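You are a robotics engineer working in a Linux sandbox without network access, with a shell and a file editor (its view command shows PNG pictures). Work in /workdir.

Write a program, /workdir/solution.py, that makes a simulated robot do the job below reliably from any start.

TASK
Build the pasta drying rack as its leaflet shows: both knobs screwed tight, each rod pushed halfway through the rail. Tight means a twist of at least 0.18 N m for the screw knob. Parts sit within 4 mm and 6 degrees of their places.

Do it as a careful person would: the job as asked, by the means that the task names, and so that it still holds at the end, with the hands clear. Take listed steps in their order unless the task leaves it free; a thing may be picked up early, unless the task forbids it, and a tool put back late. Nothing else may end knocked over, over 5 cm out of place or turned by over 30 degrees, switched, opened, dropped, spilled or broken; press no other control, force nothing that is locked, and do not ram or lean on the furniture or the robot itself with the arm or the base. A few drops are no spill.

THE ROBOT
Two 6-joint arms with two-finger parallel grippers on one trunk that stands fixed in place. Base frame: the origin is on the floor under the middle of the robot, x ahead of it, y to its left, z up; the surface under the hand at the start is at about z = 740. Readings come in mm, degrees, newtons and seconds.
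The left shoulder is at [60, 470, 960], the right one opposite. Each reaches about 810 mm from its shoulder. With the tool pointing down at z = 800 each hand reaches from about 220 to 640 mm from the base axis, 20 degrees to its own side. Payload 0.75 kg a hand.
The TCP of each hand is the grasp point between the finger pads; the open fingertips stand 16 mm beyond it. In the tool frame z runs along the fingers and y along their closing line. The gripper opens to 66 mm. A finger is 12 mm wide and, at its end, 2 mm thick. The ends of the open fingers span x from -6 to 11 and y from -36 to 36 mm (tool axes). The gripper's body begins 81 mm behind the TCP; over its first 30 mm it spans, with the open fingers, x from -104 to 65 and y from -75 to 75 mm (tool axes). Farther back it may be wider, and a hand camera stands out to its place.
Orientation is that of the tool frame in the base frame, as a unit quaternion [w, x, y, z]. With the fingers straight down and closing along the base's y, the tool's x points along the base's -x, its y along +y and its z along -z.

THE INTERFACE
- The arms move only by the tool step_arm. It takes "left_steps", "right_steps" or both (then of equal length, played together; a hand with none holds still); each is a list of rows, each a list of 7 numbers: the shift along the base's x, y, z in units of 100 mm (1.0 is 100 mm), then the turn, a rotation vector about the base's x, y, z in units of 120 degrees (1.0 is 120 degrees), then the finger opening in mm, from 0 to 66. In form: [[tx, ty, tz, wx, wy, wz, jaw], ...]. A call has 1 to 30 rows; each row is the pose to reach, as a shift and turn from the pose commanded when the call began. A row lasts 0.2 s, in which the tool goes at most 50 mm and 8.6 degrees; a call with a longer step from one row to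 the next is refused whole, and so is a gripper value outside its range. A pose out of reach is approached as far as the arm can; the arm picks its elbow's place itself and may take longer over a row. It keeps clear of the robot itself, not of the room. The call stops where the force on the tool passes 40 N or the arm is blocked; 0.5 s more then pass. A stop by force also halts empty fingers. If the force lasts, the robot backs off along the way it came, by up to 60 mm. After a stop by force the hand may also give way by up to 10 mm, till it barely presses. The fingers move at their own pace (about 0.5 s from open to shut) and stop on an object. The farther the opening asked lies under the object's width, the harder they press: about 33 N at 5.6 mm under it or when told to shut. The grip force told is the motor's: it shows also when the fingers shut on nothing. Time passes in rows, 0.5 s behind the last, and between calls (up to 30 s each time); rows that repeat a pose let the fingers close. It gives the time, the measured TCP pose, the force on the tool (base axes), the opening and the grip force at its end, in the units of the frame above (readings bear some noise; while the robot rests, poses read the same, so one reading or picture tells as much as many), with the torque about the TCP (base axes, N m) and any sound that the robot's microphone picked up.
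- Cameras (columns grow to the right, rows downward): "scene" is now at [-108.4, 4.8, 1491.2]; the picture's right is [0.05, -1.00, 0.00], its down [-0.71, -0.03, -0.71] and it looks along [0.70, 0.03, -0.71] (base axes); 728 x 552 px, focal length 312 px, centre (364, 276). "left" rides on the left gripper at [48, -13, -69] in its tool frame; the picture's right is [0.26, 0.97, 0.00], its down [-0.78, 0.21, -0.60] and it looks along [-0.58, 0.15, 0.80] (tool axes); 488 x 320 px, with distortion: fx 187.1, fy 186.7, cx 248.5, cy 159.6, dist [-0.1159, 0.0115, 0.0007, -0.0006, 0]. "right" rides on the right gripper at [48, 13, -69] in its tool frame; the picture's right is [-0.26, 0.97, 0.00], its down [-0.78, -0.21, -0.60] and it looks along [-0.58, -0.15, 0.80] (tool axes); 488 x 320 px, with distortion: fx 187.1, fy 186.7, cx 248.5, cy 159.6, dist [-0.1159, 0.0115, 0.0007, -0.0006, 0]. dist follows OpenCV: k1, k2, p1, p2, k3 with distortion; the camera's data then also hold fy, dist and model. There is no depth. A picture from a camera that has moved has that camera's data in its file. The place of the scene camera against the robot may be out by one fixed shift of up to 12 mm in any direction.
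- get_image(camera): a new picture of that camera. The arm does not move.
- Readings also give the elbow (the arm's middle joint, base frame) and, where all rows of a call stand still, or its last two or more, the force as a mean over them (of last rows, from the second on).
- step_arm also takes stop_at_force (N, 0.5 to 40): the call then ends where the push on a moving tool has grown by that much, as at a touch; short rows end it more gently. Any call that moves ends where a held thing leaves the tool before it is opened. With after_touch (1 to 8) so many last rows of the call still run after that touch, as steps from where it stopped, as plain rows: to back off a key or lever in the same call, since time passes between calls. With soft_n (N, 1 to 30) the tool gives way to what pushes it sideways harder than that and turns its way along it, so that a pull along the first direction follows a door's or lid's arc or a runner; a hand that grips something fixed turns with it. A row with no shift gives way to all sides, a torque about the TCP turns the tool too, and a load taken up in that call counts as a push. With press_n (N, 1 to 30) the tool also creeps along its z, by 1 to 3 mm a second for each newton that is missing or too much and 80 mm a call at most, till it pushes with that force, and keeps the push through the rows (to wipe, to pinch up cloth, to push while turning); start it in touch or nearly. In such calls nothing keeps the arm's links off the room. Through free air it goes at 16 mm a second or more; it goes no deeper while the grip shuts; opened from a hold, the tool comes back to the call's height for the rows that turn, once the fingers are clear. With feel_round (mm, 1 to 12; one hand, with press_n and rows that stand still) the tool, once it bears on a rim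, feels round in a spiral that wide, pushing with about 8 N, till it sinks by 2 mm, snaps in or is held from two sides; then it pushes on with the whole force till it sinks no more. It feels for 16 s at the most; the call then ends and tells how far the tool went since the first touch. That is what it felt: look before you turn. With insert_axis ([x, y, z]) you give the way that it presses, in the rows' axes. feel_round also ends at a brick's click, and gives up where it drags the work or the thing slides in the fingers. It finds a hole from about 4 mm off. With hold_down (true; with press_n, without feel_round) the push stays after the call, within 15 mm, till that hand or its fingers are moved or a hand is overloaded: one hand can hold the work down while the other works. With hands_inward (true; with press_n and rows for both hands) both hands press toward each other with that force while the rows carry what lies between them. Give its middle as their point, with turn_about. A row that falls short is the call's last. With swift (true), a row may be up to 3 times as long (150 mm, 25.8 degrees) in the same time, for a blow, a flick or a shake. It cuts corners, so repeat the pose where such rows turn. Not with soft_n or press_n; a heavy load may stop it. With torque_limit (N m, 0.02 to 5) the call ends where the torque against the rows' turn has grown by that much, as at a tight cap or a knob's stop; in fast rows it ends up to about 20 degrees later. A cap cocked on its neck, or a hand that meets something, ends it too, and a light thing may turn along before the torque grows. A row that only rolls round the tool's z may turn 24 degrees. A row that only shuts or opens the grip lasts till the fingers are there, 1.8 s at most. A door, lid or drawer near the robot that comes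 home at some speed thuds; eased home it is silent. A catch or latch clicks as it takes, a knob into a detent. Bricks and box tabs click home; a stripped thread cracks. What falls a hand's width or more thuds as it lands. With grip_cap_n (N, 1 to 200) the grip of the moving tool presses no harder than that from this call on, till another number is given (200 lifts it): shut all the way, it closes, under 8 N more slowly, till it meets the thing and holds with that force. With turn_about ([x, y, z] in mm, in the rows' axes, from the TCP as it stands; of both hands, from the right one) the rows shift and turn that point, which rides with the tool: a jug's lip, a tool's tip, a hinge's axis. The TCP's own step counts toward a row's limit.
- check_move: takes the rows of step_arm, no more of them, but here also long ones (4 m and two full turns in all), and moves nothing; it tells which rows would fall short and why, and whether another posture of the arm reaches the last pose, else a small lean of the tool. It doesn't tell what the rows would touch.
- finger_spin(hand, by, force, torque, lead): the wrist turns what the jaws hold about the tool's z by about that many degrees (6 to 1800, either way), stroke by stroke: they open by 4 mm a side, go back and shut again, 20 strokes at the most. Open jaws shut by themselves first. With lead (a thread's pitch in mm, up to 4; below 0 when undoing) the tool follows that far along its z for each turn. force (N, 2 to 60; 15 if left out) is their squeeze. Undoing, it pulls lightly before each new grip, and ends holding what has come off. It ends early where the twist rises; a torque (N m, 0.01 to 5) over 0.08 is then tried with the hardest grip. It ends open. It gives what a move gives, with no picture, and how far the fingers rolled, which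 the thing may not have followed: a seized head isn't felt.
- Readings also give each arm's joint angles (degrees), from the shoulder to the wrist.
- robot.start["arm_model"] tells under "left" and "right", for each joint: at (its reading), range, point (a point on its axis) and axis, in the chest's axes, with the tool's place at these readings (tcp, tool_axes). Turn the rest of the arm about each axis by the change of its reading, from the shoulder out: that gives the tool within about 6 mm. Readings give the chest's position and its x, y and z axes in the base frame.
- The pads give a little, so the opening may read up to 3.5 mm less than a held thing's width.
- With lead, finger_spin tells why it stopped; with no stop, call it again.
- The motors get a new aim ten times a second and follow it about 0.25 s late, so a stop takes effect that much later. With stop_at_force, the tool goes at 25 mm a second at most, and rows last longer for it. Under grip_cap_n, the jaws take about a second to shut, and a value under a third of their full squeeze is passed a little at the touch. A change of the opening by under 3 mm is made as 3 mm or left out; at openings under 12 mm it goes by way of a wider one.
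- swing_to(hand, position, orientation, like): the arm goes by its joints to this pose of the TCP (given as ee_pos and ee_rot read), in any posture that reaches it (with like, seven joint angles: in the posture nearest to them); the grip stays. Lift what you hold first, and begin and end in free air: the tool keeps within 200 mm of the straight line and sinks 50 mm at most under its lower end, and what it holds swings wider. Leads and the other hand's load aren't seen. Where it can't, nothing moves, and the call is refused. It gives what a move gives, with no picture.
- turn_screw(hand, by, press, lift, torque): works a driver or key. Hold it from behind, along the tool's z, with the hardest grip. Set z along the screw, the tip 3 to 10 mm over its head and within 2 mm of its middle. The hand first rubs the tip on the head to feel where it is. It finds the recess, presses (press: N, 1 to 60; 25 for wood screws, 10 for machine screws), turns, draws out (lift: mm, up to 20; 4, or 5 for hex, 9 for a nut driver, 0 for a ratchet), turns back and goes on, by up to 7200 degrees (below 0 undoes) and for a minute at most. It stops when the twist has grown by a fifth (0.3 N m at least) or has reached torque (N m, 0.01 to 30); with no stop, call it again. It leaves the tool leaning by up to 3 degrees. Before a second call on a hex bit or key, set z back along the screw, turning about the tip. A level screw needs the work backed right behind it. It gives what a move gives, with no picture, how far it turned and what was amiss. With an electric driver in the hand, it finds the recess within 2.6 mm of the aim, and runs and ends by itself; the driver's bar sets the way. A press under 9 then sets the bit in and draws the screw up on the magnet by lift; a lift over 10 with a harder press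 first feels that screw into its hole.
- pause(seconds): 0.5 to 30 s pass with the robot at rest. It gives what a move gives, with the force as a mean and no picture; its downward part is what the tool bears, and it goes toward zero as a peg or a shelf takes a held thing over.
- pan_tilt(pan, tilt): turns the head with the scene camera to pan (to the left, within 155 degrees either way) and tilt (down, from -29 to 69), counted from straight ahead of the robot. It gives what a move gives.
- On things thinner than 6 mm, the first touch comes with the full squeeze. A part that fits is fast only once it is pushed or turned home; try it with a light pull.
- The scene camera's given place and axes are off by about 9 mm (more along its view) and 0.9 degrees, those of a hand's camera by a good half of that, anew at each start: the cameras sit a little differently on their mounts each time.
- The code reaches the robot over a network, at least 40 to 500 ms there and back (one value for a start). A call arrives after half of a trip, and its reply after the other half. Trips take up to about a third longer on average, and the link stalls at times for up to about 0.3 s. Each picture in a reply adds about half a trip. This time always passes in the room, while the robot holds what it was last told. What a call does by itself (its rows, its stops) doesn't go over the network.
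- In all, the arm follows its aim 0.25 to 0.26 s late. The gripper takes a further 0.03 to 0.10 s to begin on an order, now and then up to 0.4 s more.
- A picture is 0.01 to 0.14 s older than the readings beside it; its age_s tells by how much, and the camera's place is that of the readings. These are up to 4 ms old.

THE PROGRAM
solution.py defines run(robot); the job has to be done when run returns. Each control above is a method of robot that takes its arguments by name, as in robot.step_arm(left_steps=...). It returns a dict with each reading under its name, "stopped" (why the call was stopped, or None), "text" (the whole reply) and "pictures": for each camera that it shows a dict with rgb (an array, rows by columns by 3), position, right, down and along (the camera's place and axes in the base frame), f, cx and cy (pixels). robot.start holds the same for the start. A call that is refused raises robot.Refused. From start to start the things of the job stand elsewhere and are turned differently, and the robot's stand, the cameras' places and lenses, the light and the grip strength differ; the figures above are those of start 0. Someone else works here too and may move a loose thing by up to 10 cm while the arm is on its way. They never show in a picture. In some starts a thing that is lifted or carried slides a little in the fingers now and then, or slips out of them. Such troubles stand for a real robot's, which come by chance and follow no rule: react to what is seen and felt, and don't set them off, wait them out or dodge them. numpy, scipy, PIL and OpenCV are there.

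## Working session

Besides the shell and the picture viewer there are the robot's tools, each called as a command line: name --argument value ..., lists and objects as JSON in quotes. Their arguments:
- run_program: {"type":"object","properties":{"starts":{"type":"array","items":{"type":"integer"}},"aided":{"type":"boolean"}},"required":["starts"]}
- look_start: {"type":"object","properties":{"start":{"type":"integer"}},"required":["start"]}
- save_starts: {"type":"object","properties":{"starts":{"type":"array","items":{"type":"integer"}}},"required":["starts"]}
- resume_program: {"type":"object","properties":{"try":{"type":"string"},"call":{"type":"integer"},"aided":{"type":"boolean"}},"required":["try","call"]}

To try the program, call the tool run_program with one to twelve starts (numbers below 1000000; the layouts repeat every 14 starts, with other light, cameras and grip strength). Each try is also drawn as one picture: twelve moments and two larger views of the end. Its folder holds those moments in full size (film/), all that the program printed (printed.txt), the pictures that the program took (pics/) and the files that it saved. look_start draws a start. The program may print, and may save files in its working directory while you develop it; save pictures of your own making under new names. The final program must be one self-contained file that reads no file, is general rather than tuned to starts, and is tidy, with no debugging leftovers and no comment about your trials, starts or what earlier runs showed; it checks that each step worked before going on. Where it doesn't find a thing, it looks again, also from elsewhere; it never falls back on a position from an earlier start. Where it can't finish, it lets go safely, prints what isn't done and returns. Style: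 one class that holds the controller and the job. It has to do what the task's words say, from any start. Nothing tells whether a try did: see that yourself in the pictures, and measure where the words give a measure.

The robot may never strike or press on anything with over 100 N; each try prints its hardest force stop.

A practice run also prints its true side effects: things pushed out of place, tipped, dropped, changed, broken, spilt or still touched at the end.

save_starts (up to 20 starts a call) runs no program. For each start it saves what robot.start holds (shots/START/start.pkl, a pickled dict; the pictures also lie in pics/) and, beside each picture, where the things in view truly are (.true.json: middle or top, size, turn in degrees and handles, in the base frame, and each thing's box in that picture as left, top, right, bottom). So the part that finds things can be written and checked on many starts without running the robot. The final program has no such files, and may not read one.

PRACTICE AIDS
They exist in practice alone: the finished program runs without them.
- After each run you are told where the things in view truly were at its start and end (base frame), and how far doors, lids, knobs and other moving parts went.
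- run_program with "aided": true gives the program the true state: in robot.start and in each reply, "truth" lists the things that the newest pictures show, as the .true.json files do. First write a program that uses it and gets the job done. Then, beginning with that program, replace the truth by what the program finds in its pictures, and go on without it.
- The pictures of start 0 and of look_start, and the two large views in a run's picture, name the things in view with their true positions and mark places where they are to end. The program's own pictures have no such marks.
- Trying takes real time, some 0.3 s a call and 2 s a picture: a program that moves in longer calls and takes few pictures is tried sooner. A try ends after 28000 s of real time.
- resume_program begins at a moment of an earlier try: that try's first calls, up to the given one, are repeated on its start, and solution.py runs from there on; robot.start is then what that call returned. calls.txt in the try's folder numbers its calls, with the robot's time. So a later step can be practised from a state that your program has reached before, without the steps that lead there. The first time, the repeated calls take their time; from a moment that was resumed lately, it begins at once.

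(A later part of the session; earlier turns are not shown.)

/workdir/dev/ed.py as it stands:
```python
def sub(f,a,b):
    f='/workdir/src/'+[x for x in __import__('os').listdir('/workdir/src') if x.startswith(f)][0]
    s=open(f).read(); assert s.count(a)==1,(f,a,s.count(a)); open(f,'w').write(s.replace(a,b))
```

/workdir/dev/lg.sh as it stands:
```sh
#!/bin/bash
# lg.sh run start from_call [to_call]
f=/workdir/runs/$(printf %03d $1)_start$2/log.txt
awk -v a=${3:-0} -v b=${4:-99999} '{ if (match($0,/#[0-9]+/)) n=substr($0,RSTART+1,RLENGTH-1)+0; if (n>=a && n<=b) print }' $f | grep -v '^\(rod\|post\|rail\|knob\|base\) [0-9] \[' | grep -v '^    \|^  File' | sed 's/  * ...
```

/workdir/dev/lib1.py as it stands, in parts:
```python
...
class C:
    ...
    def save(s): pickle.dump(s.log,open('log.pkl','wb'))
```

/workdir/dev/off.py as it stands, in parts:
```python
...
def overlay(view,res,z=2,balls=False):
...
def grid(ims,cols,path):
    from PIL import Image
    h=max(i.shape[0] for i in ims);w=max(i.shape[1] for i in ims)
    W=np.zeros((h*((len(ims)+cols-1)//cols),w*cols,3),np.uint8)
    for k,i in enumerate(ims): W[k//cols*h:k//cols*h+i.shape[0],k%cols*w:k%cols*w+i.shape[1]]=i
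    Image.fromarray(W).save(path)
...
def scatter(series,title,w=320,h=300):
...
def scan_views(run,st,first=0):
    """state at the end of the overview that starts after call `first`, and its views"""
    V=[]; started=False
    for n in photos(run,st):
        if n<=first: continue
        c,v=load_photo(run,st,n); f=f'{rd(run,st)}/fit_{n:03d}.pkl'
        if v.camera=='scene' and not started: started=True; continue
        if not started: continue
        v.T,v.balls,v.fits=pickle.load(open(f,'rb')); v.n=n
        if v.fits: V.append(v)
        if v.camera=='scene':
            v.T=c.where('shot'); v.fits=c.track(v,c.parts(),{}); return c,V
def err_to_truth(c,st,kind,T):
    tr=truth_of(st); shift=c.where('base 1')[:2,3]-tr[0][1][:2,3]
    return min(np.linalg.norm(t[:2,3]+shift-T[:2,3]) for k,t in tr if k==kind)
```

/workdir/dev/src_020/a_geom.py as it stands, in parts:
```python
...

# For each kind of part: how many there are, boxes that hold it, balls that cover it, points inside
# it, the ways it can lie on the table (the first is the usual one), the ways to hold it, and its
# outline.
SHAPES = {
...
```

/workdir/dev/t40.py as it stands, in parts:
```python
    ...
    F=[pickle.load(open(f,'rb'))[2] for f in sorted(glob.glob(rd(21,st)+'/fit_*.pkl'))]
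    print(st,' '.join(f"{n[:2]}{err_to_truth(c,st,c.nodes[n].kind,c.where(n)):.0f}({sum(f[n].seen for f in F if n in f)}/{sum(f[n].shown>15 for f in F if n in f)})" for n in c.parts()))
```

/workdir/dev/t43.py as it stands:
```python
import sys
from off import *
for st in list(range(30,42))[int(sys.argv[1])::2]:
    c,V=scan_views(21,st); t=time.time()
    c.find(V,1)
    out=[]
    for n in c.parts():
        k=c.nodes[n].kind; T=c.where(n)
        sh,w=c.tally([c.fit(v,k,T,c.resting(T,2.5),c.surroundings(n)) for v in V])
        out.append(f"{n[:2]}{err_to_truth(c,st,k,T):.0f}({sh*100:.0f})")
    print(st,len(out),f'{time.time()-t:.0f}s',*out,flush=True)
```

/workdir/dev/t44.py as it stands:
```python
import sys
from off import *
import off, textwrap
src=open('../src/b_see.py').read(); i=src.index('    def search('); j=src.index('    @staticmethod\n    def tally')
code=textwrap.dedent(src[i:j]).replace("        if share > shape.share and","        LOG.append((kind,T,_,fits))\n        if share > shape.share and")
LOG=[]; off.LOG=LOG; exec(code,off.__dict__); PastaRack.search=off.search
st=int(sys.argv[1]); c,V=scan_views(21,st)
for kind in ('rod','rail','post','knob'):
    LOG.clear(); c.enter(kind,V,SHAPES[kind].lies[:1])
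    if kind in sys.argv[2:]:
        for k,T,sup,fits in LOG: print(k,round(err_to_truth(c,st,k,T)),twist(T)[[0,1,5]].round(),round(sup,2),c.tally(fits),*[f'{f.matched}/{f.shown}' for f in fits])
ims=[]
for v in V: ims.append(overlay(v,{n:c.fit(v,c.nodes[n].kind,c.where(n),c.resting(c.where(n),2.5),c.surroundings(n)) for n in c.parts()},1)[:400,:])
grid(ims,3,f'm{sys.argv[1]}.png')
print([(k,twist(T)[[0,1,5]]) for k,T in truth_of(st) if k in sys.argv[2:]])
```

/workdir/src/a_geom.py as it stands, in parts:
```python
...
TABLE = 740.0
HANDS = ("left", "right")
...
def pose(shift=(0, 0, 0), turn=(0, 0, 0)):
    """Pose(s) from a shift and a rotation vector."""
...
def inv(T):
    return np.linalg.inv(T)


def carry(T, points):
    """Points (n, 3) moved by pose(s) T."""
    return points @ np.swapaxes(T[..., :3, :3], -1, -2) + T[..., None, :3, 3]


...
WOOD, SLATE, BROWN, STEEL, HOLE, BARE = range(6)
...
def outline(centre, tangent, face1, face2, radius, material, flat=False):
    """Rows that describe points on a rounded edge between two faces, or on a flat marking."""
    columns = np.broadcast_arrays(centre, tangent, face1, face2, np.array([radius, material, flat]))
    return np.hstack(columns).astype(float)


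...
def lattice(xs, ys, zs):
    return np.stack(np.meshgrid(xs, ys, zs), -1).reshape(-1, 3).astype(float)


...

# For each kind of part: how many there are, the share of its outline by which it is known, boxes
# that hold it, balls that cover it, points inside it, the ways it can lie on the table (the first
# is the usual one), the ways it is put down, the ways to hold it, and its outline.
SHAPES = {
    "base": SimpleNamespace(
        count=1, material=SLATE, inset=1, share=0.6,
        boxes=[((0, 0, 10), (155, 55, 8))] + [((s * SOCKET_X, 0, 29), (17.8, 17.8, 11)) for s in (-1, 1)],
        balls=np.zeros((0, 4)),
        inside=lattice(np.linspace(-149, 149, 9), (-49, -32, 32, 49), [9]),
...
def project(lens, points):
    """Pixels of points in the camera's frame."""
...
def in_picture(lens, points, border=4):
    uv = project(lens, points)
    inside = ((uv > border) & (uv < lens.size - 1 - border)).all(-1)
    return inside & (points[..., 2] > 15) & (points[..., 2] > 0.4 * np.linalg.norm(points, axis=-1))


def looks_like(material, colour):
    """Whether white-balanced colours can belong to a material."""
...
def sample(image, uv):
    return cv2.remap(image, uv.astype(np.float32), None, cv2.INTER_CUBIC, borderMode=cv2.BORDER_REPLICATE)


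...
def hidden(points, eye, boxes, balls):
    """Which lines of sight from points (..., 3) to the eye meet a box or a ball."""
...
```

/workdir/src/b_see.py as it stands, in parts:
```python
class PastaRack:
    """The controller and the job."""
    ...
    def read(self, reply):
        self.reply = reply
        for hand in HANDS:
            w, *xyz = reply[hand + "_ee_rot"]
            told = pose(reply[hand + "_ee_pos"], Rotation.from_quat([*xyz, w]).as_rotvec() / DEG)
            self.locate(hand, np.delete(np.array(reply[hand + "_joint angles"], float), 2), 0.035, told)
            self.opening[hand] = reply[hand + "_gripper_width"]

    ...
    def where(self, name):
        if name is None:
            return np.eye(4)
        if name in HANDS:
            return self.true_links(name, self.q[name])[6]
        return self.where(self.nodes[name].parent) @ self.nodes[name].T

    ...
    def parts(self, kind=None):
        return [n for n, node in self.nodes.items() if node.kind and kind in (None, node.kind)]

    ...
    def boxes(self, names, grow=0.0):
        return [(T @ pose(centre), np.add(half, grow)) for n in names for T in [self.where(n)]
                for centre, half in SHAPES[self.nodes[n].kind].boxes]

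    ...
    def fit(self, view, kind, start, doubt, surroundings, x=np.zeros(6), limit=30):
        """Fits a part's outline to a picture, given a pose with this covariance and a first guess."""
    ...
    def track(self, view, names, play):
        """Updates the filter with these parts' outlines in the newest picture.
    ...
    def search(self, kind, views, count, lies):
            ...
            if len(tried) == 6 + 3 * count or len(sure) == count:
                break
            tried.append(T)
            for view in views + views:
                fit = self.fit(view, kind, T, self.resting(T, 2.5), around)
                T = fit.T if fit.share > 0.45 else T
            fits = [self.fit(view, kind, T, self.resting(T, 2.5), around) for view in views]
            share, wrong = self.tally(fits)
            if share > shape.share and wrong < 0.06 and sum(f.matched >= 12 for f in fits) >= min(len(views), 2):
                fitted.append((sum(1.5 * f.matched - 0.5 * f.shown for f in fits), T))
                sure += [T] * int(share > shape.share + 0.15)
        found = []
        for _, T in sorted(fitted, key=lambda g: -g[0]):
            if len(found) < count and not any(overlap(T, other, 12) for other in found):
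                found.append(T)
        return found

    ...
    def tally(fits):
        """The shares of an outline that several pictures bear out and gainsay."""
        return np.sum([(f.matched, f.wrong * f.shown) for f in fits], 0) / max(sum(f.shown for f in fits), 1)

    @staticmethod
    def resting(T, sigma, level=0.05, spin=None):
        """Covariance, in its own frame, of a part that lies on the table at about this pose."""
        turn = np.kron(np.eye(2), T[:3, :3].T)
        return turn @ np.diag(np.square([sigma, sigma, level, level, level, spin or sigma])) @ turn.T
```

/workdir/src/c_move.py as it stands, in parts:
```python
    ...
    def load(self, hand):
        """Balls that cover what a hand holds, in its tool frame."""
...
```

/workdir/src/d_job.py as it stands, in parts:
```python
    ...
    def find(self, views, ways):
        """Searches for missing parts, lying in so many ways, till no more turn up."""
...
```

View /workdir/dev/m34.png

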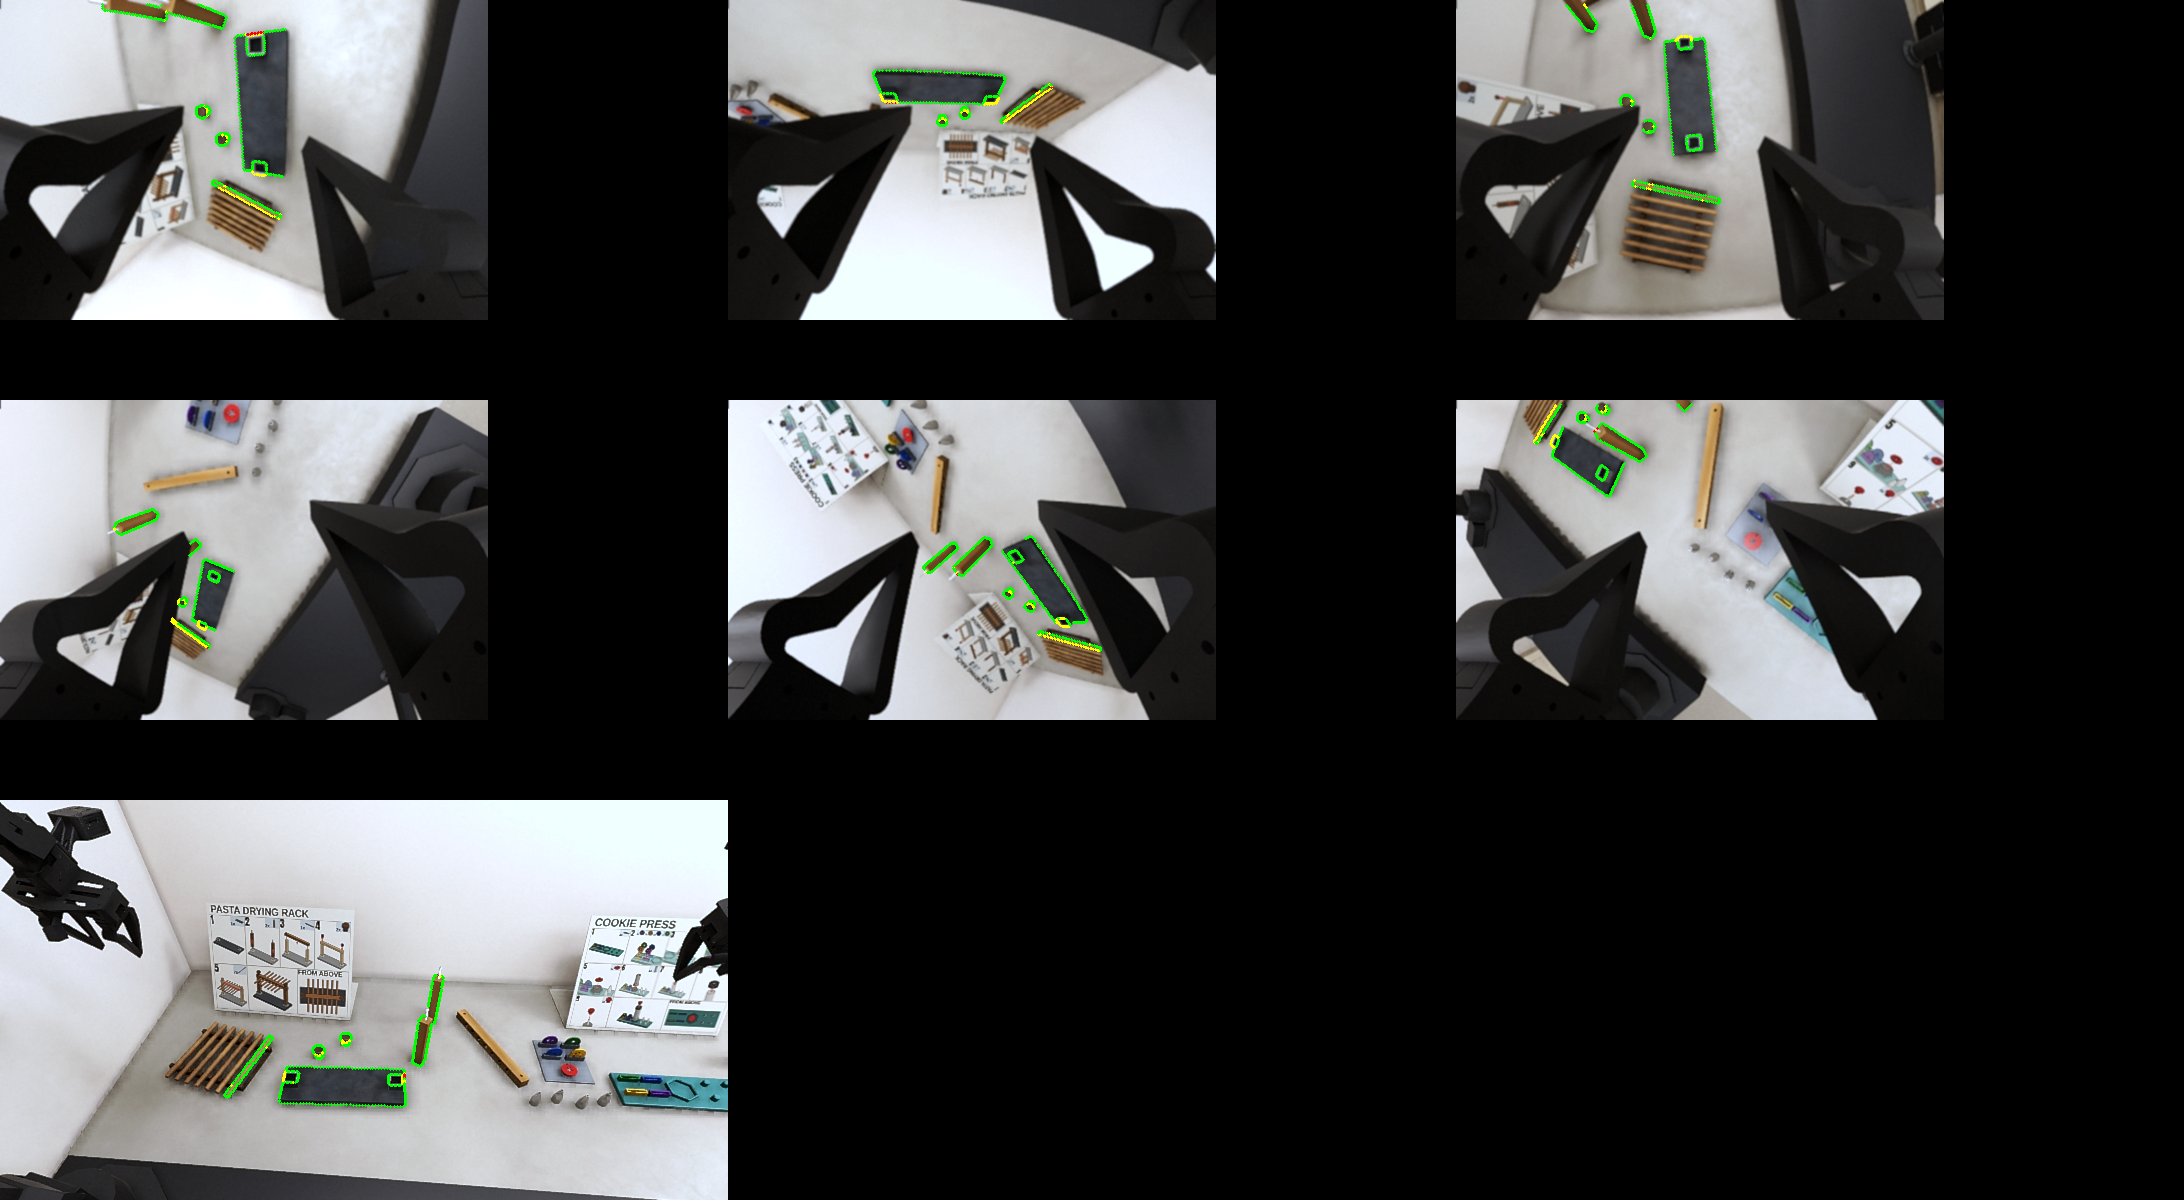

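```bash
cd /workdir/dev; cat > t42.py <<'EOF'
from off import *
C=pickle.load(open('cand0.pkl','rb'))+pickle.load(open('cand1.pkl','rb'))
P=[]
for kind in ('rod','rail','post','knob'):
    def F(c):
        m,s,w,sh=np.array(c[5],float).T; b=np.argsort(-m/(s+15))[:2]; return m[b].sum()/(s[b].sum()+10),(w*s).sum()/max(s.sum(),1),m.sum()/max(s.sum(),1)
    A=np.array([F(c) for c in C if c[1]==kind and c[2]<10]); B=np.array([F(c) for c in C if c[1]==kind and c[2]>=10]).reshape(-1,3)
    P+=[scatter([(B[:,0],B[:,j],(255,0,0)),(A[:,0],A[:,j],(0,0,255))],f'{kind} best2-{t}',400,260) for j,t in ((1,'wrong'),(2,'share'))]
grid(P,4,'m.png')
EOF
python3 t42.py
```

```text
(no output)
```

View /workdir/dev/m.png

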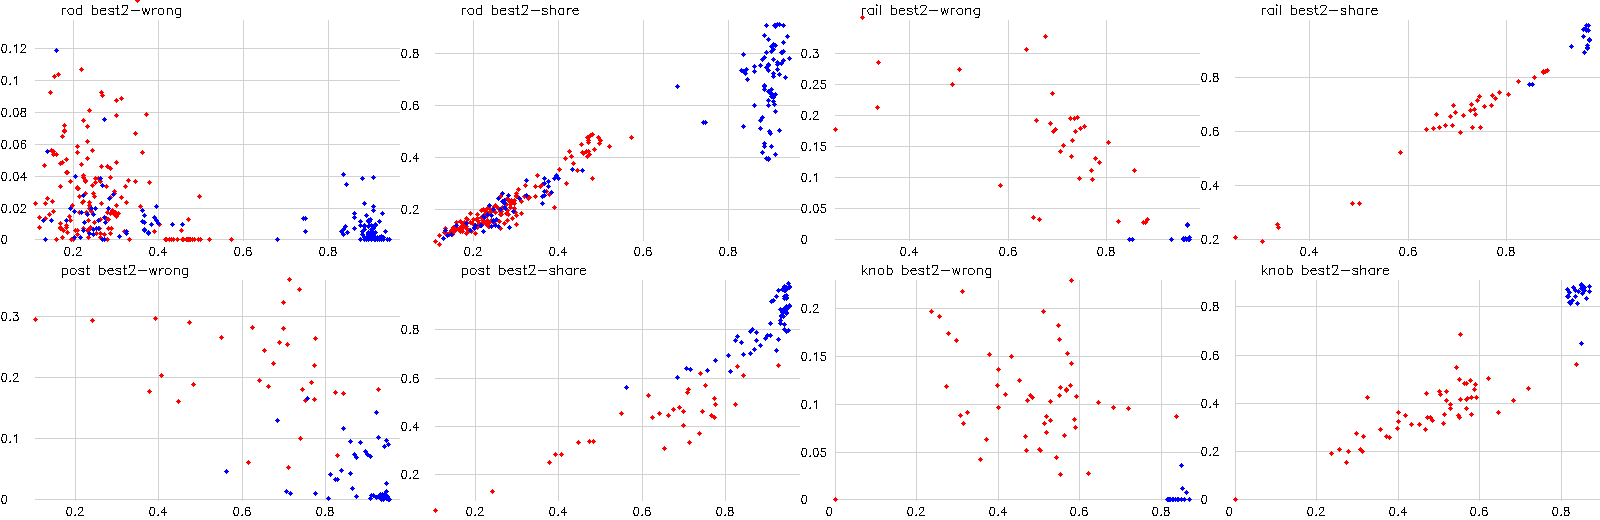

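```bash
cd /workdir/dev; cat > /tmp/p.py <<'EOF'
import re
from ed import sub
f='/workdir/src/a_geom.py'; s=open(f).read(); open(f,'w').write(re.sub(r' share=0\.\d+,','',s))
sub('a','''# For each kind of part: how many there are, the share of its outline by which it is known, boxes
# that hold it, balls that cover it, points inside it, the ways it can lie on the table (the first
# is the usual one), the ways it is put down, the ways to hold it, and its outline.''','''# For each kind of part: how many there are, boxes that hold it, balls that cover it, points inside
# it, the ways it can lie on the table (the first is the usual one), the ways it is put down, the
# ways to hold it, and its outline.''')
sub('b','''            if share > shape.share and wrong < 0.06 and sum(f.matched >= 12 for f in fits) >= min(len(views), 2):
''','''            if share > 0.7 and wrong < 0.06:
''')
sub('b','sure += [T] * int(share > shape.share + 0.15)','sure += [T] * int(share > 0.8 and wrong < 0.02)')
sub('b','''        """The shares of an outline that several pictures bear out and gainsay."""
        return np.sum([(f.matched, f.wrong * f.shown) for f in fits], 0) / max(sum(f.shown for f in fits), 1)
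''','''        """The share of an outline that the best two pictures bear out, and the share that all of them gainsay."""
        best = sorted(fits, key=lambda f: f.matched / (f.shown + 15))[-2:]
        return (sum(f.matched for f in best) / (sum(f.shown for f in best) + 10),
                sum(f.wrong * f.shown for f in fits) / (sum(f.shown for f in fits) + 1))
''')
EOF
PYTHONPATH=. python3 /tmp/p.py
export OMP_NUM_THREADS=1 OPENBLAS_NUM_THREADS=1; python3 t43.py 0 > o1.txt 2>&1 & python3 t43.py 1 > o2.txt 2>&1; wait; cat o1.txt o2.txt
```

```text
30 13 15s ba0(96) ro6(93) ro5(90) ro8(92) ro7(89) ro8(92) ro10(79) ro9(91) ra4(96) po5(95) po4(96) kn2(87) kn2(83)
32 13 14s ba0(96) ro1(91) ro0(93) ro1(94) ro1(91) ro2(92) ro2(91) ro2(85) ra4(94) po3(95) po2(95) kn3(80) kn3(82)
34 13 17s ba0(97) ro3(91) ro5(87) ro4(91) ro4(90) ro5(89) ro4(90) ra7(97) po4(94) po6(94) kn1(82) kn1(81) ro6(88)
36 13 18s ba0(95) ro8(87) ro6(88) ro6(85) ro8(76) ro7(75) ro7(76) ra4(97) po3(94) po2(90) kn2(81) kn3(85) ro6(83)
38 13 13s ba0(97) ro4(91) ro3(90) ro4(92) ro7(89) ro4(91) ro4(88) ro6(89) ra2(96) po1(95) po2(91) kn2(89) kn2(85)
40 12 18s ba0(97) ro5(91) ro4(91) ro3(92) ro3(91) ro5(89) ro2(90) ra1(91) po1(94) po2(91) kn2(83) kn2(85)
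31 13 14s ba0(92) ro3(89) ro2(89) ro2(87) ro3(89) ro3(86) ro2(89) ro0(85) ra4(97) po2(95) po3(95) kn2(82) kn2(85)
33 13 18s ba0(94) ro4(89) ro5(92) ro5(92) ro6(91) ro7(84) ra8(96) po6(94) po7(93) kn4(85) kn5(84) ro4(93) ro2(87)
35 11 35s ba0(95) ro2(91) ro1(90) ro1(89) ro1(90) ro1(89) ro3(89) ra2(96) po5(95) kn1(87) ro2(87)
37 13 17s ba0(96) ro2(91) ro3(88) ro2(91) ro2(92) ro2(92) ro2(90) ra3(96) po4(94) po5(94) kn4(83) kn2(80) ro3(91)
39 13 14s ba0(96) ro3(94) ro2(91) ro3(93) ro4(93) ro5(95) ro6(93) ro6(84) ra4(96) po2(95) po3(95) kn3(87) kn3(82)
41 13 14s ba0(97) ro5(92) ro9(89) ro8(88) ro5(91) ro6(90) ro6(88) ro8(88) ra8(97) po8(94) po8(94) kn4(81) kn9(86)
```

```bash
cd /workdir/dev; export OMP_NUM_THREADS=1 OPENBLAS_NUM_THREADS=1; python3 t44.py 35 post knob > o1.txt 2>&1 & python3 t44.py 40 rod > o2.txt 2>&1; wait; cat o1.txt; cut -c1-100 o2.txt; python3 -c "
from PIL import Image
im=Image.open('m35.png'); W=Image.new('RGB',(488*3,320*2+400))
for k in range(6): W.paste(im.crop((k%3*728,k//3*400,k%3*728+488,k//3*400+320)),(k%3*488,k//3*320))
W.paste(im.crop((0,800,728,1200)),(0,640)); W.save('m.png')"
```

```text
[('post', array([ 483.,  -61., -120.])), ('post', array([713.,  98., -83.])), ('knob', array([ 500.,   34., -113.])), ('knob', array([507., 263.,  32.]))]
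[('rod', array([412., 409.,   9.])), ('rod', array([417., 380.,   9.])), ('rod', array([422., 350., 
```

View /workdir/dev/m.png

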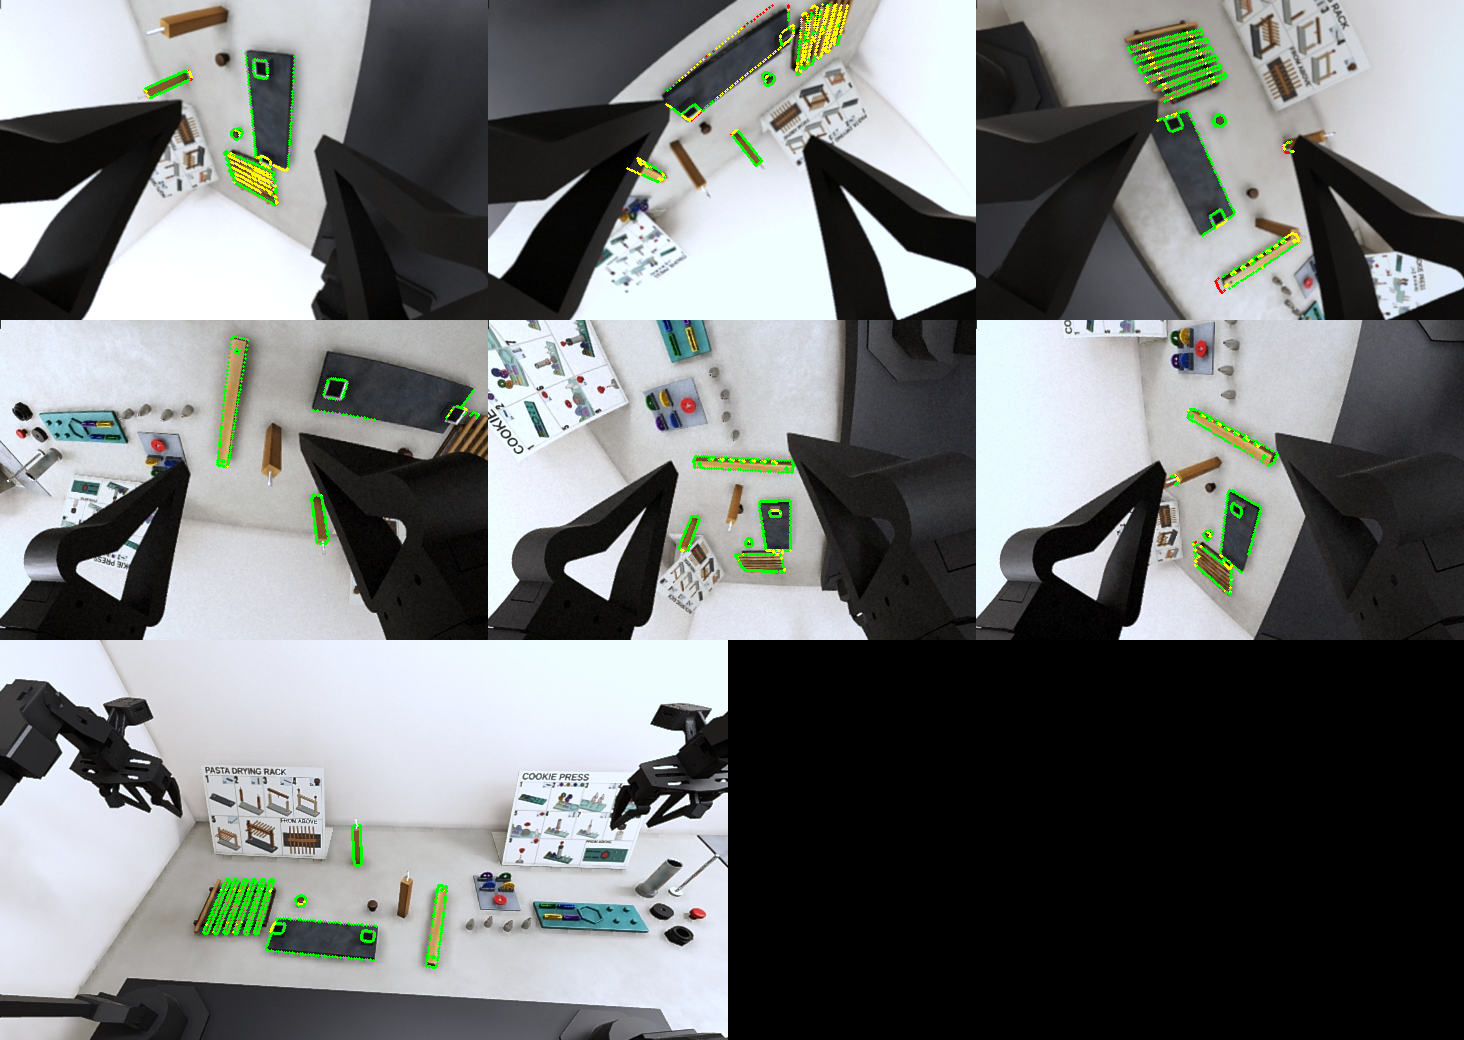

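```bash
cd /workdir/dev; bash lg.sh 21 35 0 44 | grep look | cut -c1-260; for s in $(seq 30 41); do echo $s $(bash lg.sh 21 $s 0 44 | grep look | grep -o 'look [a-z]\|base1:[0-9/w!M]*' | sed 's/look //; s/base1//' | tr -d '\n' | sed 's/\([lrs]\)/ \1/g'); done
```

```text
 #6 look scene dcam [0 0 0 0 0 -0] 
 #7 look left dcam [0 0 0 0 0 -0] 
 #9 look left dcam [-8.2 -8.7 9.9 1.6 -1.7 -0.7] base1:138/143(14.6mm,0.3d)
 #11 look left dcam [1.9 6.9 4.5 0.2 -0.3 0.6] base1:153/182(5.4mm,0.5d)
 #13 look left dcam [-1.5 3.4 -0.4 -0.1 -0.9 -0.9] base1:133/149(8.1mm,0.3d)
 #15 look right dcam [0 0 0 0 0 -0] 
 #17 look right dcam [-8.8 4.9 4.3 1 -1.5 -2.1] base1:114/115(4.5mm,0.4d)
 #19 look right dcam [-2.6 -0.3 0.7 -1.7 -0.1 0.6] base1:170/178(2.2mm,0.4d)
 #21 look right dcam [2 -5.8 -5.3 0.9 -0.2 0.6] base1:173/178(4.7mm,0.6d)
 #23 look scene dcam [0 0.2 -0.9 0 0 0.1] base1:168/170
 #25 look left dcam [-0.6 -7.8 -0.9 -0.1 0.9 -0.2] base1:126/141(3.7mm,0.4d) rod1:66/76(4.0mm,0.1d) rod2:59/96(3.3mm,0.8d) rod3:69/87(3.9mm,0.7d) rod4:62/81(4.4mm,0.1d) rod5:59/96(5.0mm,0.3d) rod6:62/96(3.7mm,0.3d) post2:39/39(3.8mm,0.3d) knob1:24/40(4.0mm,2.8
 #28 look left dcam [-1.2 3.1 -1.2 0.2 0.2 -0.1] base1:158/160 rod1:61/96 rod2:45/79(1.6mm,0.3d) rod3:42/64 rod4:45/76 rod5:62/71(1.5mm,0.6d) rod6:61/79 rail1:18/20(1.0mm,0.2d) post1:47/47(1.7mm,2.3d) knob1:45/52 knob2:53/61 rod7:46/67
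 #30 look left dcam [-0.7 -2.8 -1.6 0.1 0 0] base1:148/148(0.9mm,0.1d) rod1:80/96(1.2mm,0.1d) rod2:63/96(1.3mm,0.4d) rod3:70/94(1.0mm,0.1d) rod4:82/96(1.3mm,0.2d) rod5:59/96(0.9mm,0.1d) rod6:61/96(1.2mm,0.5d) rail1:73/107w8 post1:85/89 post2:105/106(1.1mm,0.4d
 #34 look right dcam [5.6 0.7 -6.1 -0.1 -0.3 -0.4] base1:153/154 rod1:36/58 rail1:73/73(1.7mm,0.3d) post1:92/93(1.2mm,0.8d) knob1:29/35 knob2:39/44 rod7:32/32
 #37 look right dcam [0.2 -2.5 -0.8 0 0.1 0.2] base1:130/139 rod1:13/13 rail1:59/69 post1:79/83 post2:106/106(0.5mm,0.9d) knob2:51/64 rod7:37/37
 #39 look right dcam [-1 -0.4 0 -0.1 -0.1 0] base1:175/187 rod1:30/35 rod3:17/17 rod4:18/19 rod5:11/15 rail1:119/120 post1:105/106 post2:56/56 knob1:45/55 knob2:30/36 rod7:28/28
30 s l l:174/181 l:116/117 l:164/166 r r:149/150 r:159/159 r:175/188 s:197/204 l:86/95 l:101/105 l:70/70 r:82/82 r:148/150 r:185/185
31 s l l:162/197 l:108/110 l:176/188 r r:118/121 r:166/181 r:130/134 s:145/151 l:113/153 l:129/132 l:92/126 r:129/137 r:165/184 r:129/131
32 s l l:172/183 l:158/158 l:130/143 r r:156/185 r:143/161 r:134/139 s:157/158 l:109/169 l:92/152 l:146/147 r:148/169 r:149/173 r:138/156
33 s l l:100/101 l:114/115 l:63/75 r r:133/137 r:149/193w8 r:149/160 s:140/157 l:97/110 l:142/145 l:97/115 r:133/135 r:162/166 r:132/137
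34 s l l:132/147w7 l:159/170 l:155/159 r r:147/147 r:116/119 r:148/148 s:195/217 l:140/148 l:119/123 l:142/145 r:181/181 r:172/172 r:154/155
35 s l l:138/143 l:153/182 l:133/149 r r:114/115 r:170/178 r:173/178 s:168/170 l:126/141 l:158/160 l:148/148 r:153/154 r:130/139 r:175/187
36 s l l:197/206 l:110/112 l:154/158 r r:145/177w5 r:124/143 r:175/195 s:162/165 l:137/174 l:96/132 l:118/138 r:159/175w7 r:150/150 r:117/117
37 s l l:204/206 l:188/203 l:199/204 r r:124/137 r:164/165 r:134/134 s:176/211 l:145/164w7 l:145/148 l:146/158 r:158/160 r:166/179 r:146/154
38 s l l:200/202 l:190/192 l:134/148w7 r r:132/150w6 r:162/162 r:159/167 s:193/200 l:120/149 l:71/82 l:60/80 r:165/165 r:126/128 r:149/150
39 s l l:176/190 l:201/207 l:145/147 r r:200/207 r:168/188 r:162/163 s:166/169 l:171/174 l:173/185 l:147/155 r:88/90 r:151/152 r:110/118
40 s l l:199/206 l:122/122 l:187/203 r r:115/115 r:157/157 r:162/164 s:202/203 l:136/150 l:127/138 l:109/123 r:147/147 r:144/145 r:128/142w6
41 s l l:153/156 l:185/201 l:119/148 r r:140/140 r:182/183 r:138/172w8 s:163/194 l:154/166 l:142/153 l:152/172 r:154/157 r:135/147 r:172/190
```

```bash
cd /workdir/dev; cat > /tmp/p.py <<'EOF'
from ed import sub
sub('b','''        view = SimpleNamespace(lens=self.lens[camera], T=self.where("shot"),
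                               balls=np.vstack([self.balls(h) for h in HANDS]))
''','''        view = SimpleNamespace(lens=self.lens[camera])
        self.refresh(view)
''')
sub('b','''    def surroundings(self, but=None):''','''    def refresh(self, view):
        """Notes where the camera, the arms and the base are for the newest picture."""
        view.T, view.balls = self.where("shot"), np.vstack([self.balls(h) for h in HANDS])
        view.base = self.where("base 1") if "base 1" in self.parts() else None

    def align(self, views):
        """Shifts earlier pictures by what has been learnt about the base's place since."""
        for view in views:
            if view.base is not None:
                shift = self.where("base 1") @ inv(view.base)
                view.T, view.base, view.balls[:, :3] = shift @ view.T, shift @ view.base, carry(shift, view.balls[:, :3])

    def surroundings(self, but=None):''')
sub('b','''                view.T = self.where("shot")
            results''','''                self.refresh(view)
            results''')
sub('c','''                views[-1].T = self.where("shot")
''','''                self.refresh(views[-1])
''')
sub('c','''        known = self.parts()
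        for kind, shape in SHAPES.items():
            self.enter''','''        known = self.parts()
        for kind, shape in SHAPES.items():
            self.align(views)
            self.enter''')
EOF
PYTHONPATH=. python3 /tmp/p.py
python3 - <<'EOF'
s=open('off.py').read()
s=s.replace("""        v.T,v.balls,v.fits=pickle.load(open(f,'rb')); v.n=n
        if v.fits: V.append(v)
        if v.camera=='scene':
            v.T=c.where('shot'); v.fits=c.track(v,c.parts(),{}); return c,V""","""        v.fits=c.track(v,c.parts(),{}); v.n=n
        if pickle.load(open(f,'rb'))[2]: V.append(v)
        if v.camera=='scene': return c,V""")
open('off.py','w').write(s)
EOF
cat > t45.py <<'EOF'
import sys
from off import *
ims=[]
for st in list(range(30,42))[int(sys.argv[1])::2]:
    c,V=scan_views(21,st); t=time.time()
    c.find(V,1); c.align(V)
    print(st,len(c.parts()),f'{time.time()-t:.0f}s',*[f"{n[:2]}{err_to_truth(c,st,c.nodes[n].kind,c.where(n)):.0f}" for n in c.parts()],flush=True)
    pickle.dump(({k:v for k,v in c.__dict__.items() if k not in('robot','reply')},V),open(f'/tmp/scan{st}.pkl','wb'))
EOF
export OMP_NUM_THREADS=1 OPENBLAS_NUM_THREADS=1; python3 t45.py 0 > o1.txt 2>&1 & python3 t45.py 1 > o2.txt 2>&1; wait; cat o1.txt o2.txt
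cat > t46.py <<'EOF'
from off import *
ims=[]
for st in range(30,42):
    d,V=pickle.load(open(f'/tmp/scan{st}.pkl','rb')); c=PastaRack.__new__(PastaRack); c.__dict__.update(d)
    cells = lattice(np.arange(200, 900, 5), np.arange(-650, 650, 5), [TABLE + 8])
    seen = bare = 0
    for view in V:
        local = carry(inv(view.T), cells)
        shows = in_picture(view.lens, local) & ~hidden(cells, view.T[:3,3], c.boxes(c.parts(), 4), view.balls)
        colour = sample(view.image, project(view.lens, local).reshape(260,140,2)).reshape(-1,3)
        seen = seen+shows; bare = bare+(shows & looks_like(BARE, colour))
    im=np.where(seen[:,None]>0,(255*bare/np.maximum(seen,1))[:,None],[0,120,0]); im[(bare<.4*seen)]=(255,0,0)
    ims.append(cv2.resize(im.reshape(260,140,3).transpose(1,0,2)[::-1,::-1].astype(np.uint8),None,fx=2,fy=2,interpolation=0))
grid(ims,3,'m.png')
EOF
python3 t46.py
```

```text
30 13 14s ba0 ro6 ro5 ro7 ro8 ro8 ro9 ro10 ra4 po5 po4 kn2 kn2
32 13 14s ba0 ro1 ro0 ro1 ro1 ro2 ro2 ro2 ra4 po2 po3 kn3 kn3
34 13 18s ba0 ro3 ro5 ro4 ro4 ro5 ro4 ra7 po4 po6 kn1 kn1 ro6
36 13 18s ba0 ro8 ro6 ro6 ro8 ro7 ra4 po1 po2 kn2 kn3 ro6 ro7
38 13 13s ba0 ro4 ro3 ro4 ro4 ro7 ro4 ro6 ra2 po1 po2 kn2 kn2
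40 12 18s ba0 ro3 ro5 ro4 ro3 ro5 ro2 ra1 po1 po2 kn2 kn2
31 13 13s ba0 ro3 ro2 ro3 ro3 ro3 ro2 ro0 ra4 po2 po3 kn2 kn2
33 13 21s ba0 ro4 ro5 ro3 ro5 ro6 ra8 po6 po7 kn4 kn5 ro4 ro7
35 11 36s ba0 ro2 ro1 ro1 ro2 ro1 ro3 ra2 po5 kn1 ro2
37 13 17s ba0 ro2 ro2 ro3 ro2 ro2 ro2 ra3 po4 po5 kn4 kn2 ro3
39 13 14s ba0 ro3 ro3 ro2 ro4 ro5 ro6 ro6 ra4 po2 po3 kn3 kn3
41 13 13s ba0 ro5 ro9 ro8 ro5 ro6 ro7 ro8 ra8 po8 po8 kn4 kn9Traceback (most recent call last):
  File "/tmp/p.py", line 23, in <module>
    sub('c','''                views[-1].T = self.where("shot")
    ~~~^^^^^^^^^^^^^^^^^^^^^^^^^^^^^^^^^^^^^^^^^^^^^^^^^^^^^^^^
    ''','''                self.refresh(views[-1])
    ^^^^^^^^^^^^^^^^^^^^^^^^^^^^^^^^^^^^^^^^^^^^^^
    ''')
    ^^^^
  File "/workdir/dev/ed.py", line 3, in sub
    s=open(f).read(); assert s.count(a)==1,(f,a,s.count(a)); open(f,'w').write(s.replace(a,b))
                             ^^^^^^^^^^^^^
AssertionError: ('/workdir/src/c_move.py', '                views[-1].T = self.where("shot")\n', 0)
```

View /workdir/dev/m.png

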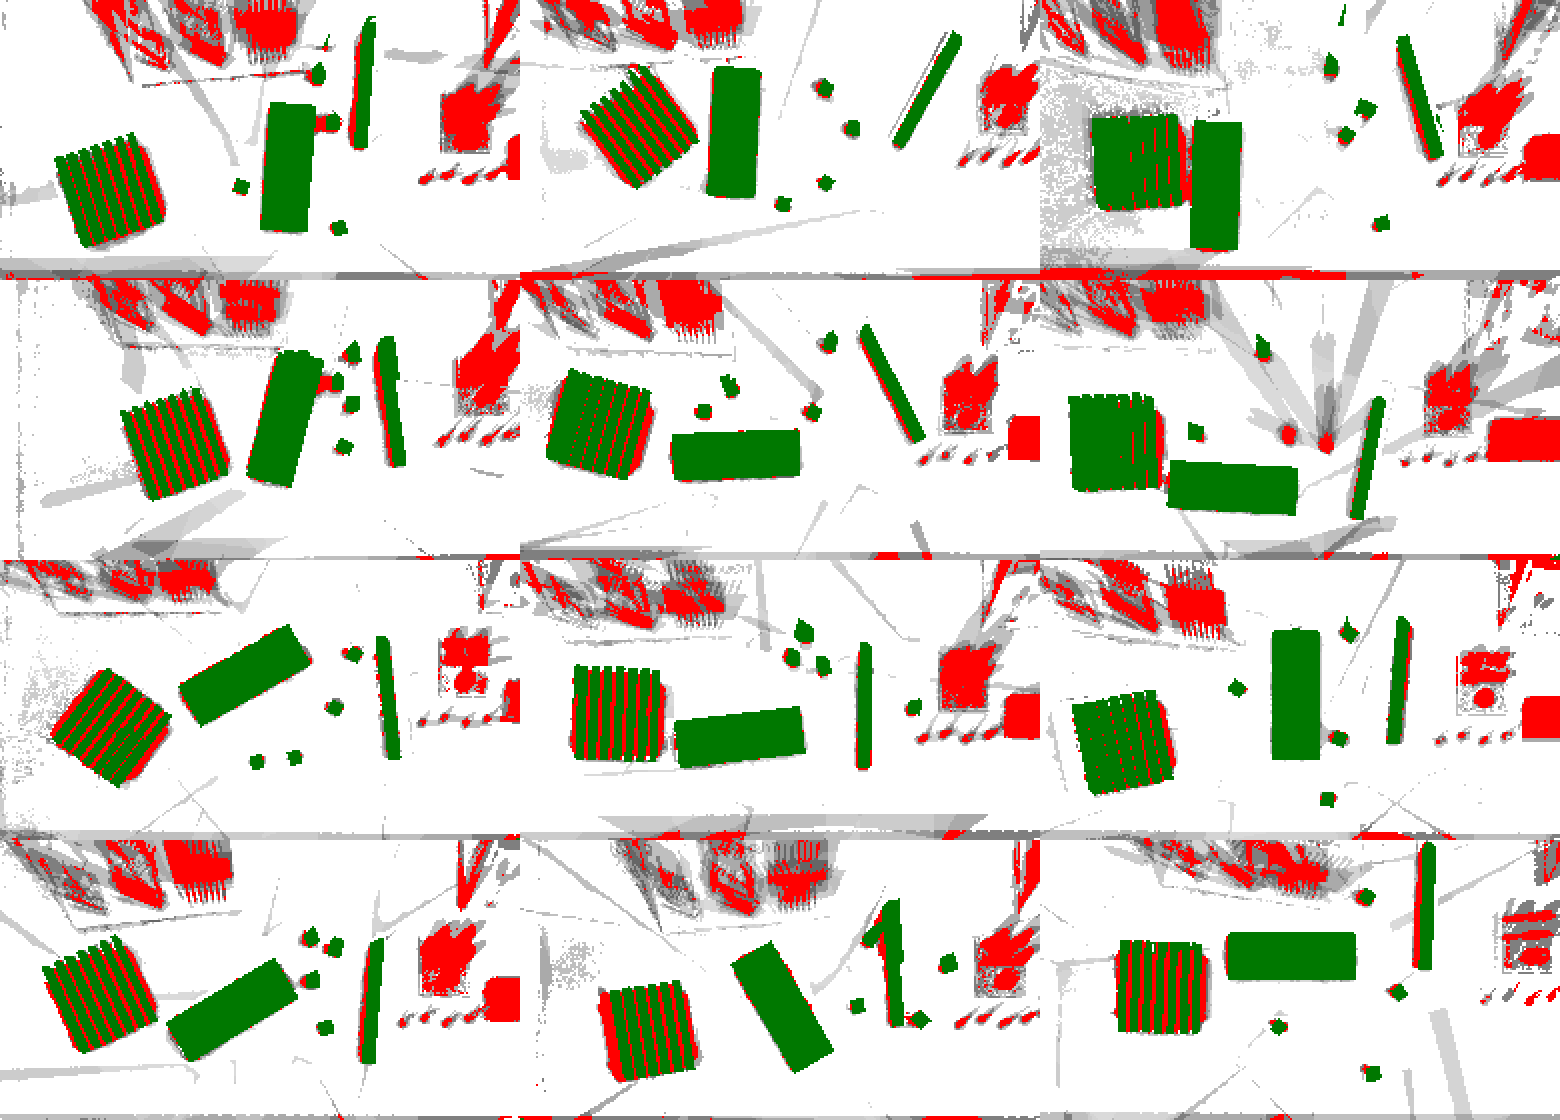

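```bash
cd /workdir/dev; grep -n "def " ../src/d_job.py ../src/e_base.py | cut -c1-80; cat > /tmp/p.py <<'EOF'
from ed import sub
sub('d','''                views[-1].T = self.where("shot")
''','''                self.refresh(views[-1])
''')
sub('d','''        known = self.parts()
        for kind, shape in SHAPES.items():
            self.enter''','''        known = self.parts()
        for kind, shape in SHAPES.items():
            self.align(views)
            self.enter''')
EOF
PYTHONPATH=. python3 /tmp/p.py
export OMP_NUM_THREADS=1 OPENBLAS_NUM_THREADS=1; sed -i 's/^        if k==.*$//; s/code=textwrap.dedent(src\[i:j\]).replace.*/code=textwrap.dedent(src[i:j]).replace("        if share > 0.7 and","        LOG.append((kind,T,_,fits))\\n        if share > 0.7 and")/; s/LOG.clear(); c.enter/LOG.clear(); c.align(V); c.enter/' t44.py; python3 t44.py 35 post knob > o1.txt 2>&1 & python3 t44.py 40 rod > o2.txt 2>&1; wait; cat o1.txt; cut -c1-100 o2.txt
```

```text
../src/d_job.py:4:    def wake_up(self):
../src/d_job.py:14:    def swing(self, hand, q):
../src/d_job.py:22:    def enter(self, kind, views, lies):
../src/d_job.py:36:    def forget(self, names):
../src/d_job.py:41:    def find(self, views, ways):
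../src/d_job.py:51:    def fence(self):
../src/d_job.py:59:    def place_rest(self):
../src/d_job.py:68:    def tour(self, hand, points, distance, stops):
../src/d_job.py:73:        def worth(view):
../src/d_job.py:87:    def overview(self):
../src/d_job.py:100:    def inspect(self, names):
../src/d_job.py:110:    def refuted(self, views):
../src/d_job.py:115:    def scan(self):
../src/e_base.py:4:    def room(self, ignore):
../src/e_base.py:15:    def drag_plans(self, ignore):
../src/e_base.py:31:        def space(z, u):
../src/e_base.py:34:        def unfit(z, u):
post 0 [ 485.  -70. -122.] 6.63 (np.float64(0.9504504504504504), np.float64(0.0027548209366391185)) 105/106 102/107 88/88 105/106 105/106 103/106 106/106
post 4 [719.  88.  98.] 4.38 (np.float64(0.9551569506726457), np.float64(0.0016806722689075631)) 106/106 106/106 35/35 107/107 100/106 13/27 106/107
knob 1 [509. 254.  89.] 4.69 (np.float64(0.8615384615384616), np.float64(0.0)) 51/64 58/66 54/54 0/0 57/66 56/65 52/63
knob 1 [501.  25. -36.] 4.06 (np.float64(0.8257575757575758), np.float64(0.005449591280653951)) 48/62 56/65 53/57 2/22 29/35 54/64 52/61
[('post', array([ 483.,  -61., -120.])), ('post', array([713.,  98., -83.])), ('knob', array([ 500.,   34., -113.])), ('knob', array([507., 263.,  32.]))]
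rod 541 [ 606. -277. -174.] 4.77 (np.float64(0.2708333333333333), np.float64(0.0)) 0/0 0/38 6/95 22/
rod 556 [ 618. -289. -176.] 4.71 (np.float64(0.42574257425742573), np.float64(0.002183406113537118))
rod 532 [ 598. -270. -170.] 4.55 (np.float64(0.3287671232876712), np.float64(0.0)) 0/0 12/38 31/96 2
rod 559 [ 643. -283.  180.] 4.2 (np.float64(0.400990099009901), np.float64(0.03938730853391685)) 0/0
rod 544 [ 545. -296. -175.] 4.0 (np.float64(0.48502994011976047), np.float64(0.0)) 0/0 1/11 31/85 43
rod 4 [ 419.  327. -170.] 3.85 (np.float64(0.9047619047619048), np.float64(0.005376344086021506)) 76
rod 6 [405. 418.   9.] 3.83 (np.float64(0.6732673267326733), np.float64(0.033854166666666664)) 62/96
rod 4 [409. 388.   9.] 3.82 (np.float64(0.8960396039603961), np.float64(0.0026041666666666665)) 86/9
rod 4 [ 414.  357. -171.] 3.81 (np.float64(0.9104477611940298), np.float64(0.0)) 80/89 74/96 88/95 0
rod 520 [ 556. -270. -169.] 3.78 (np.float64(0.33962264150943394), np.float64(0.004329004329004329))
rod 3 [423. 297.   9.] 3.73 (np.float64(0.9234972677595629), np.float64(0.0)) 74/77 82/96 85/96 0/0 
rod 2 [429. 267.  10.] 3.72 (np.float64(0.9101123595505618), np.float64(0.0)) 68/72 80/96 74/90 0/0 
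rod 2 [ 433.  237. -170.] 3.33 (np.float64(0.8959537572254336), np.float64(0.0)) 62/67 81/96 41/51 0
rod 572 [ 681. -279. -170.] 3.16 (np.float64(0.32642487046632124), np.float64(0.10444444444444445)) 
rod 569 [ 691. -272.  175.] 3.1 (np.float64(0.16), np.float64(0.09030837004405286)) 0/0 13/74 11/96 
rod 529 [ 510. -288.  178.] 2.9 (np.float64(0.30526315789473685), np.float64(0.18080357142857142)) 0
rod 533 [ 629. -260.  -16.] 2.8 (np.float64(0.2893081761006289), np.float64(0.08459869848156182)) 0/
rod 554 [ 651. -273.  -10.] 2.66 (np.float64(0.21739130434782608), np.float64(0.10698689956331878)) 
[('rod', array([412., 409.,   9.])), ('rod', array([417., 380.,   9.])), ('rod', array([422., 350., 
```

```bash
cd /workdir/dev; cat > /tmp/q.py <<'EOF'
from off import *
d,V=pickle.load(open(f'/tmp/scan40.pkl','rb')); c=PastaRack.__new__(PastaRack); c.__dict__.update(d)
T=pose([405,418,758],[0,0,9]); ims=[]
for v in V:
    f=c.fit(v,'rod',T,c.resting(T,2.5),c.surroundings())
    if f.shown>30:
        im=overlay(v,{'a':f},4); u,w=(f.uv.mean(0)*4).astype(int); im=np.pad(im,((200,200),(200,200),(0,0))); ims.append(im[w:w+400,u:u+400]); print(f.matched,f.shown)
grid(ims,4,'m.png')
EOF
PYTHONPATH=. python3 /tmp/q.py
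```

```text
Traceback (most recent call last):
  File "/tmp/q.py", line 1, in <module>
    from off import *
  File "/workdir/dev/off.py", line 4, in <module>
    exec(''.join(open(f).read() for f in sorted(glob.glob(D+'/../src/[a-z]_*.py'))))
    ~~~~^^^^^^^^^^^^^^^^^^^^^^^^^^^^^^^^^^^^^^^^^^^^^^^^^^^^^^^^^^^^^^^^^^^^^^^^^^^^
  File "<string>", line 9, in <module>
ModuleNotFoundError: No module named 'cv2'
```

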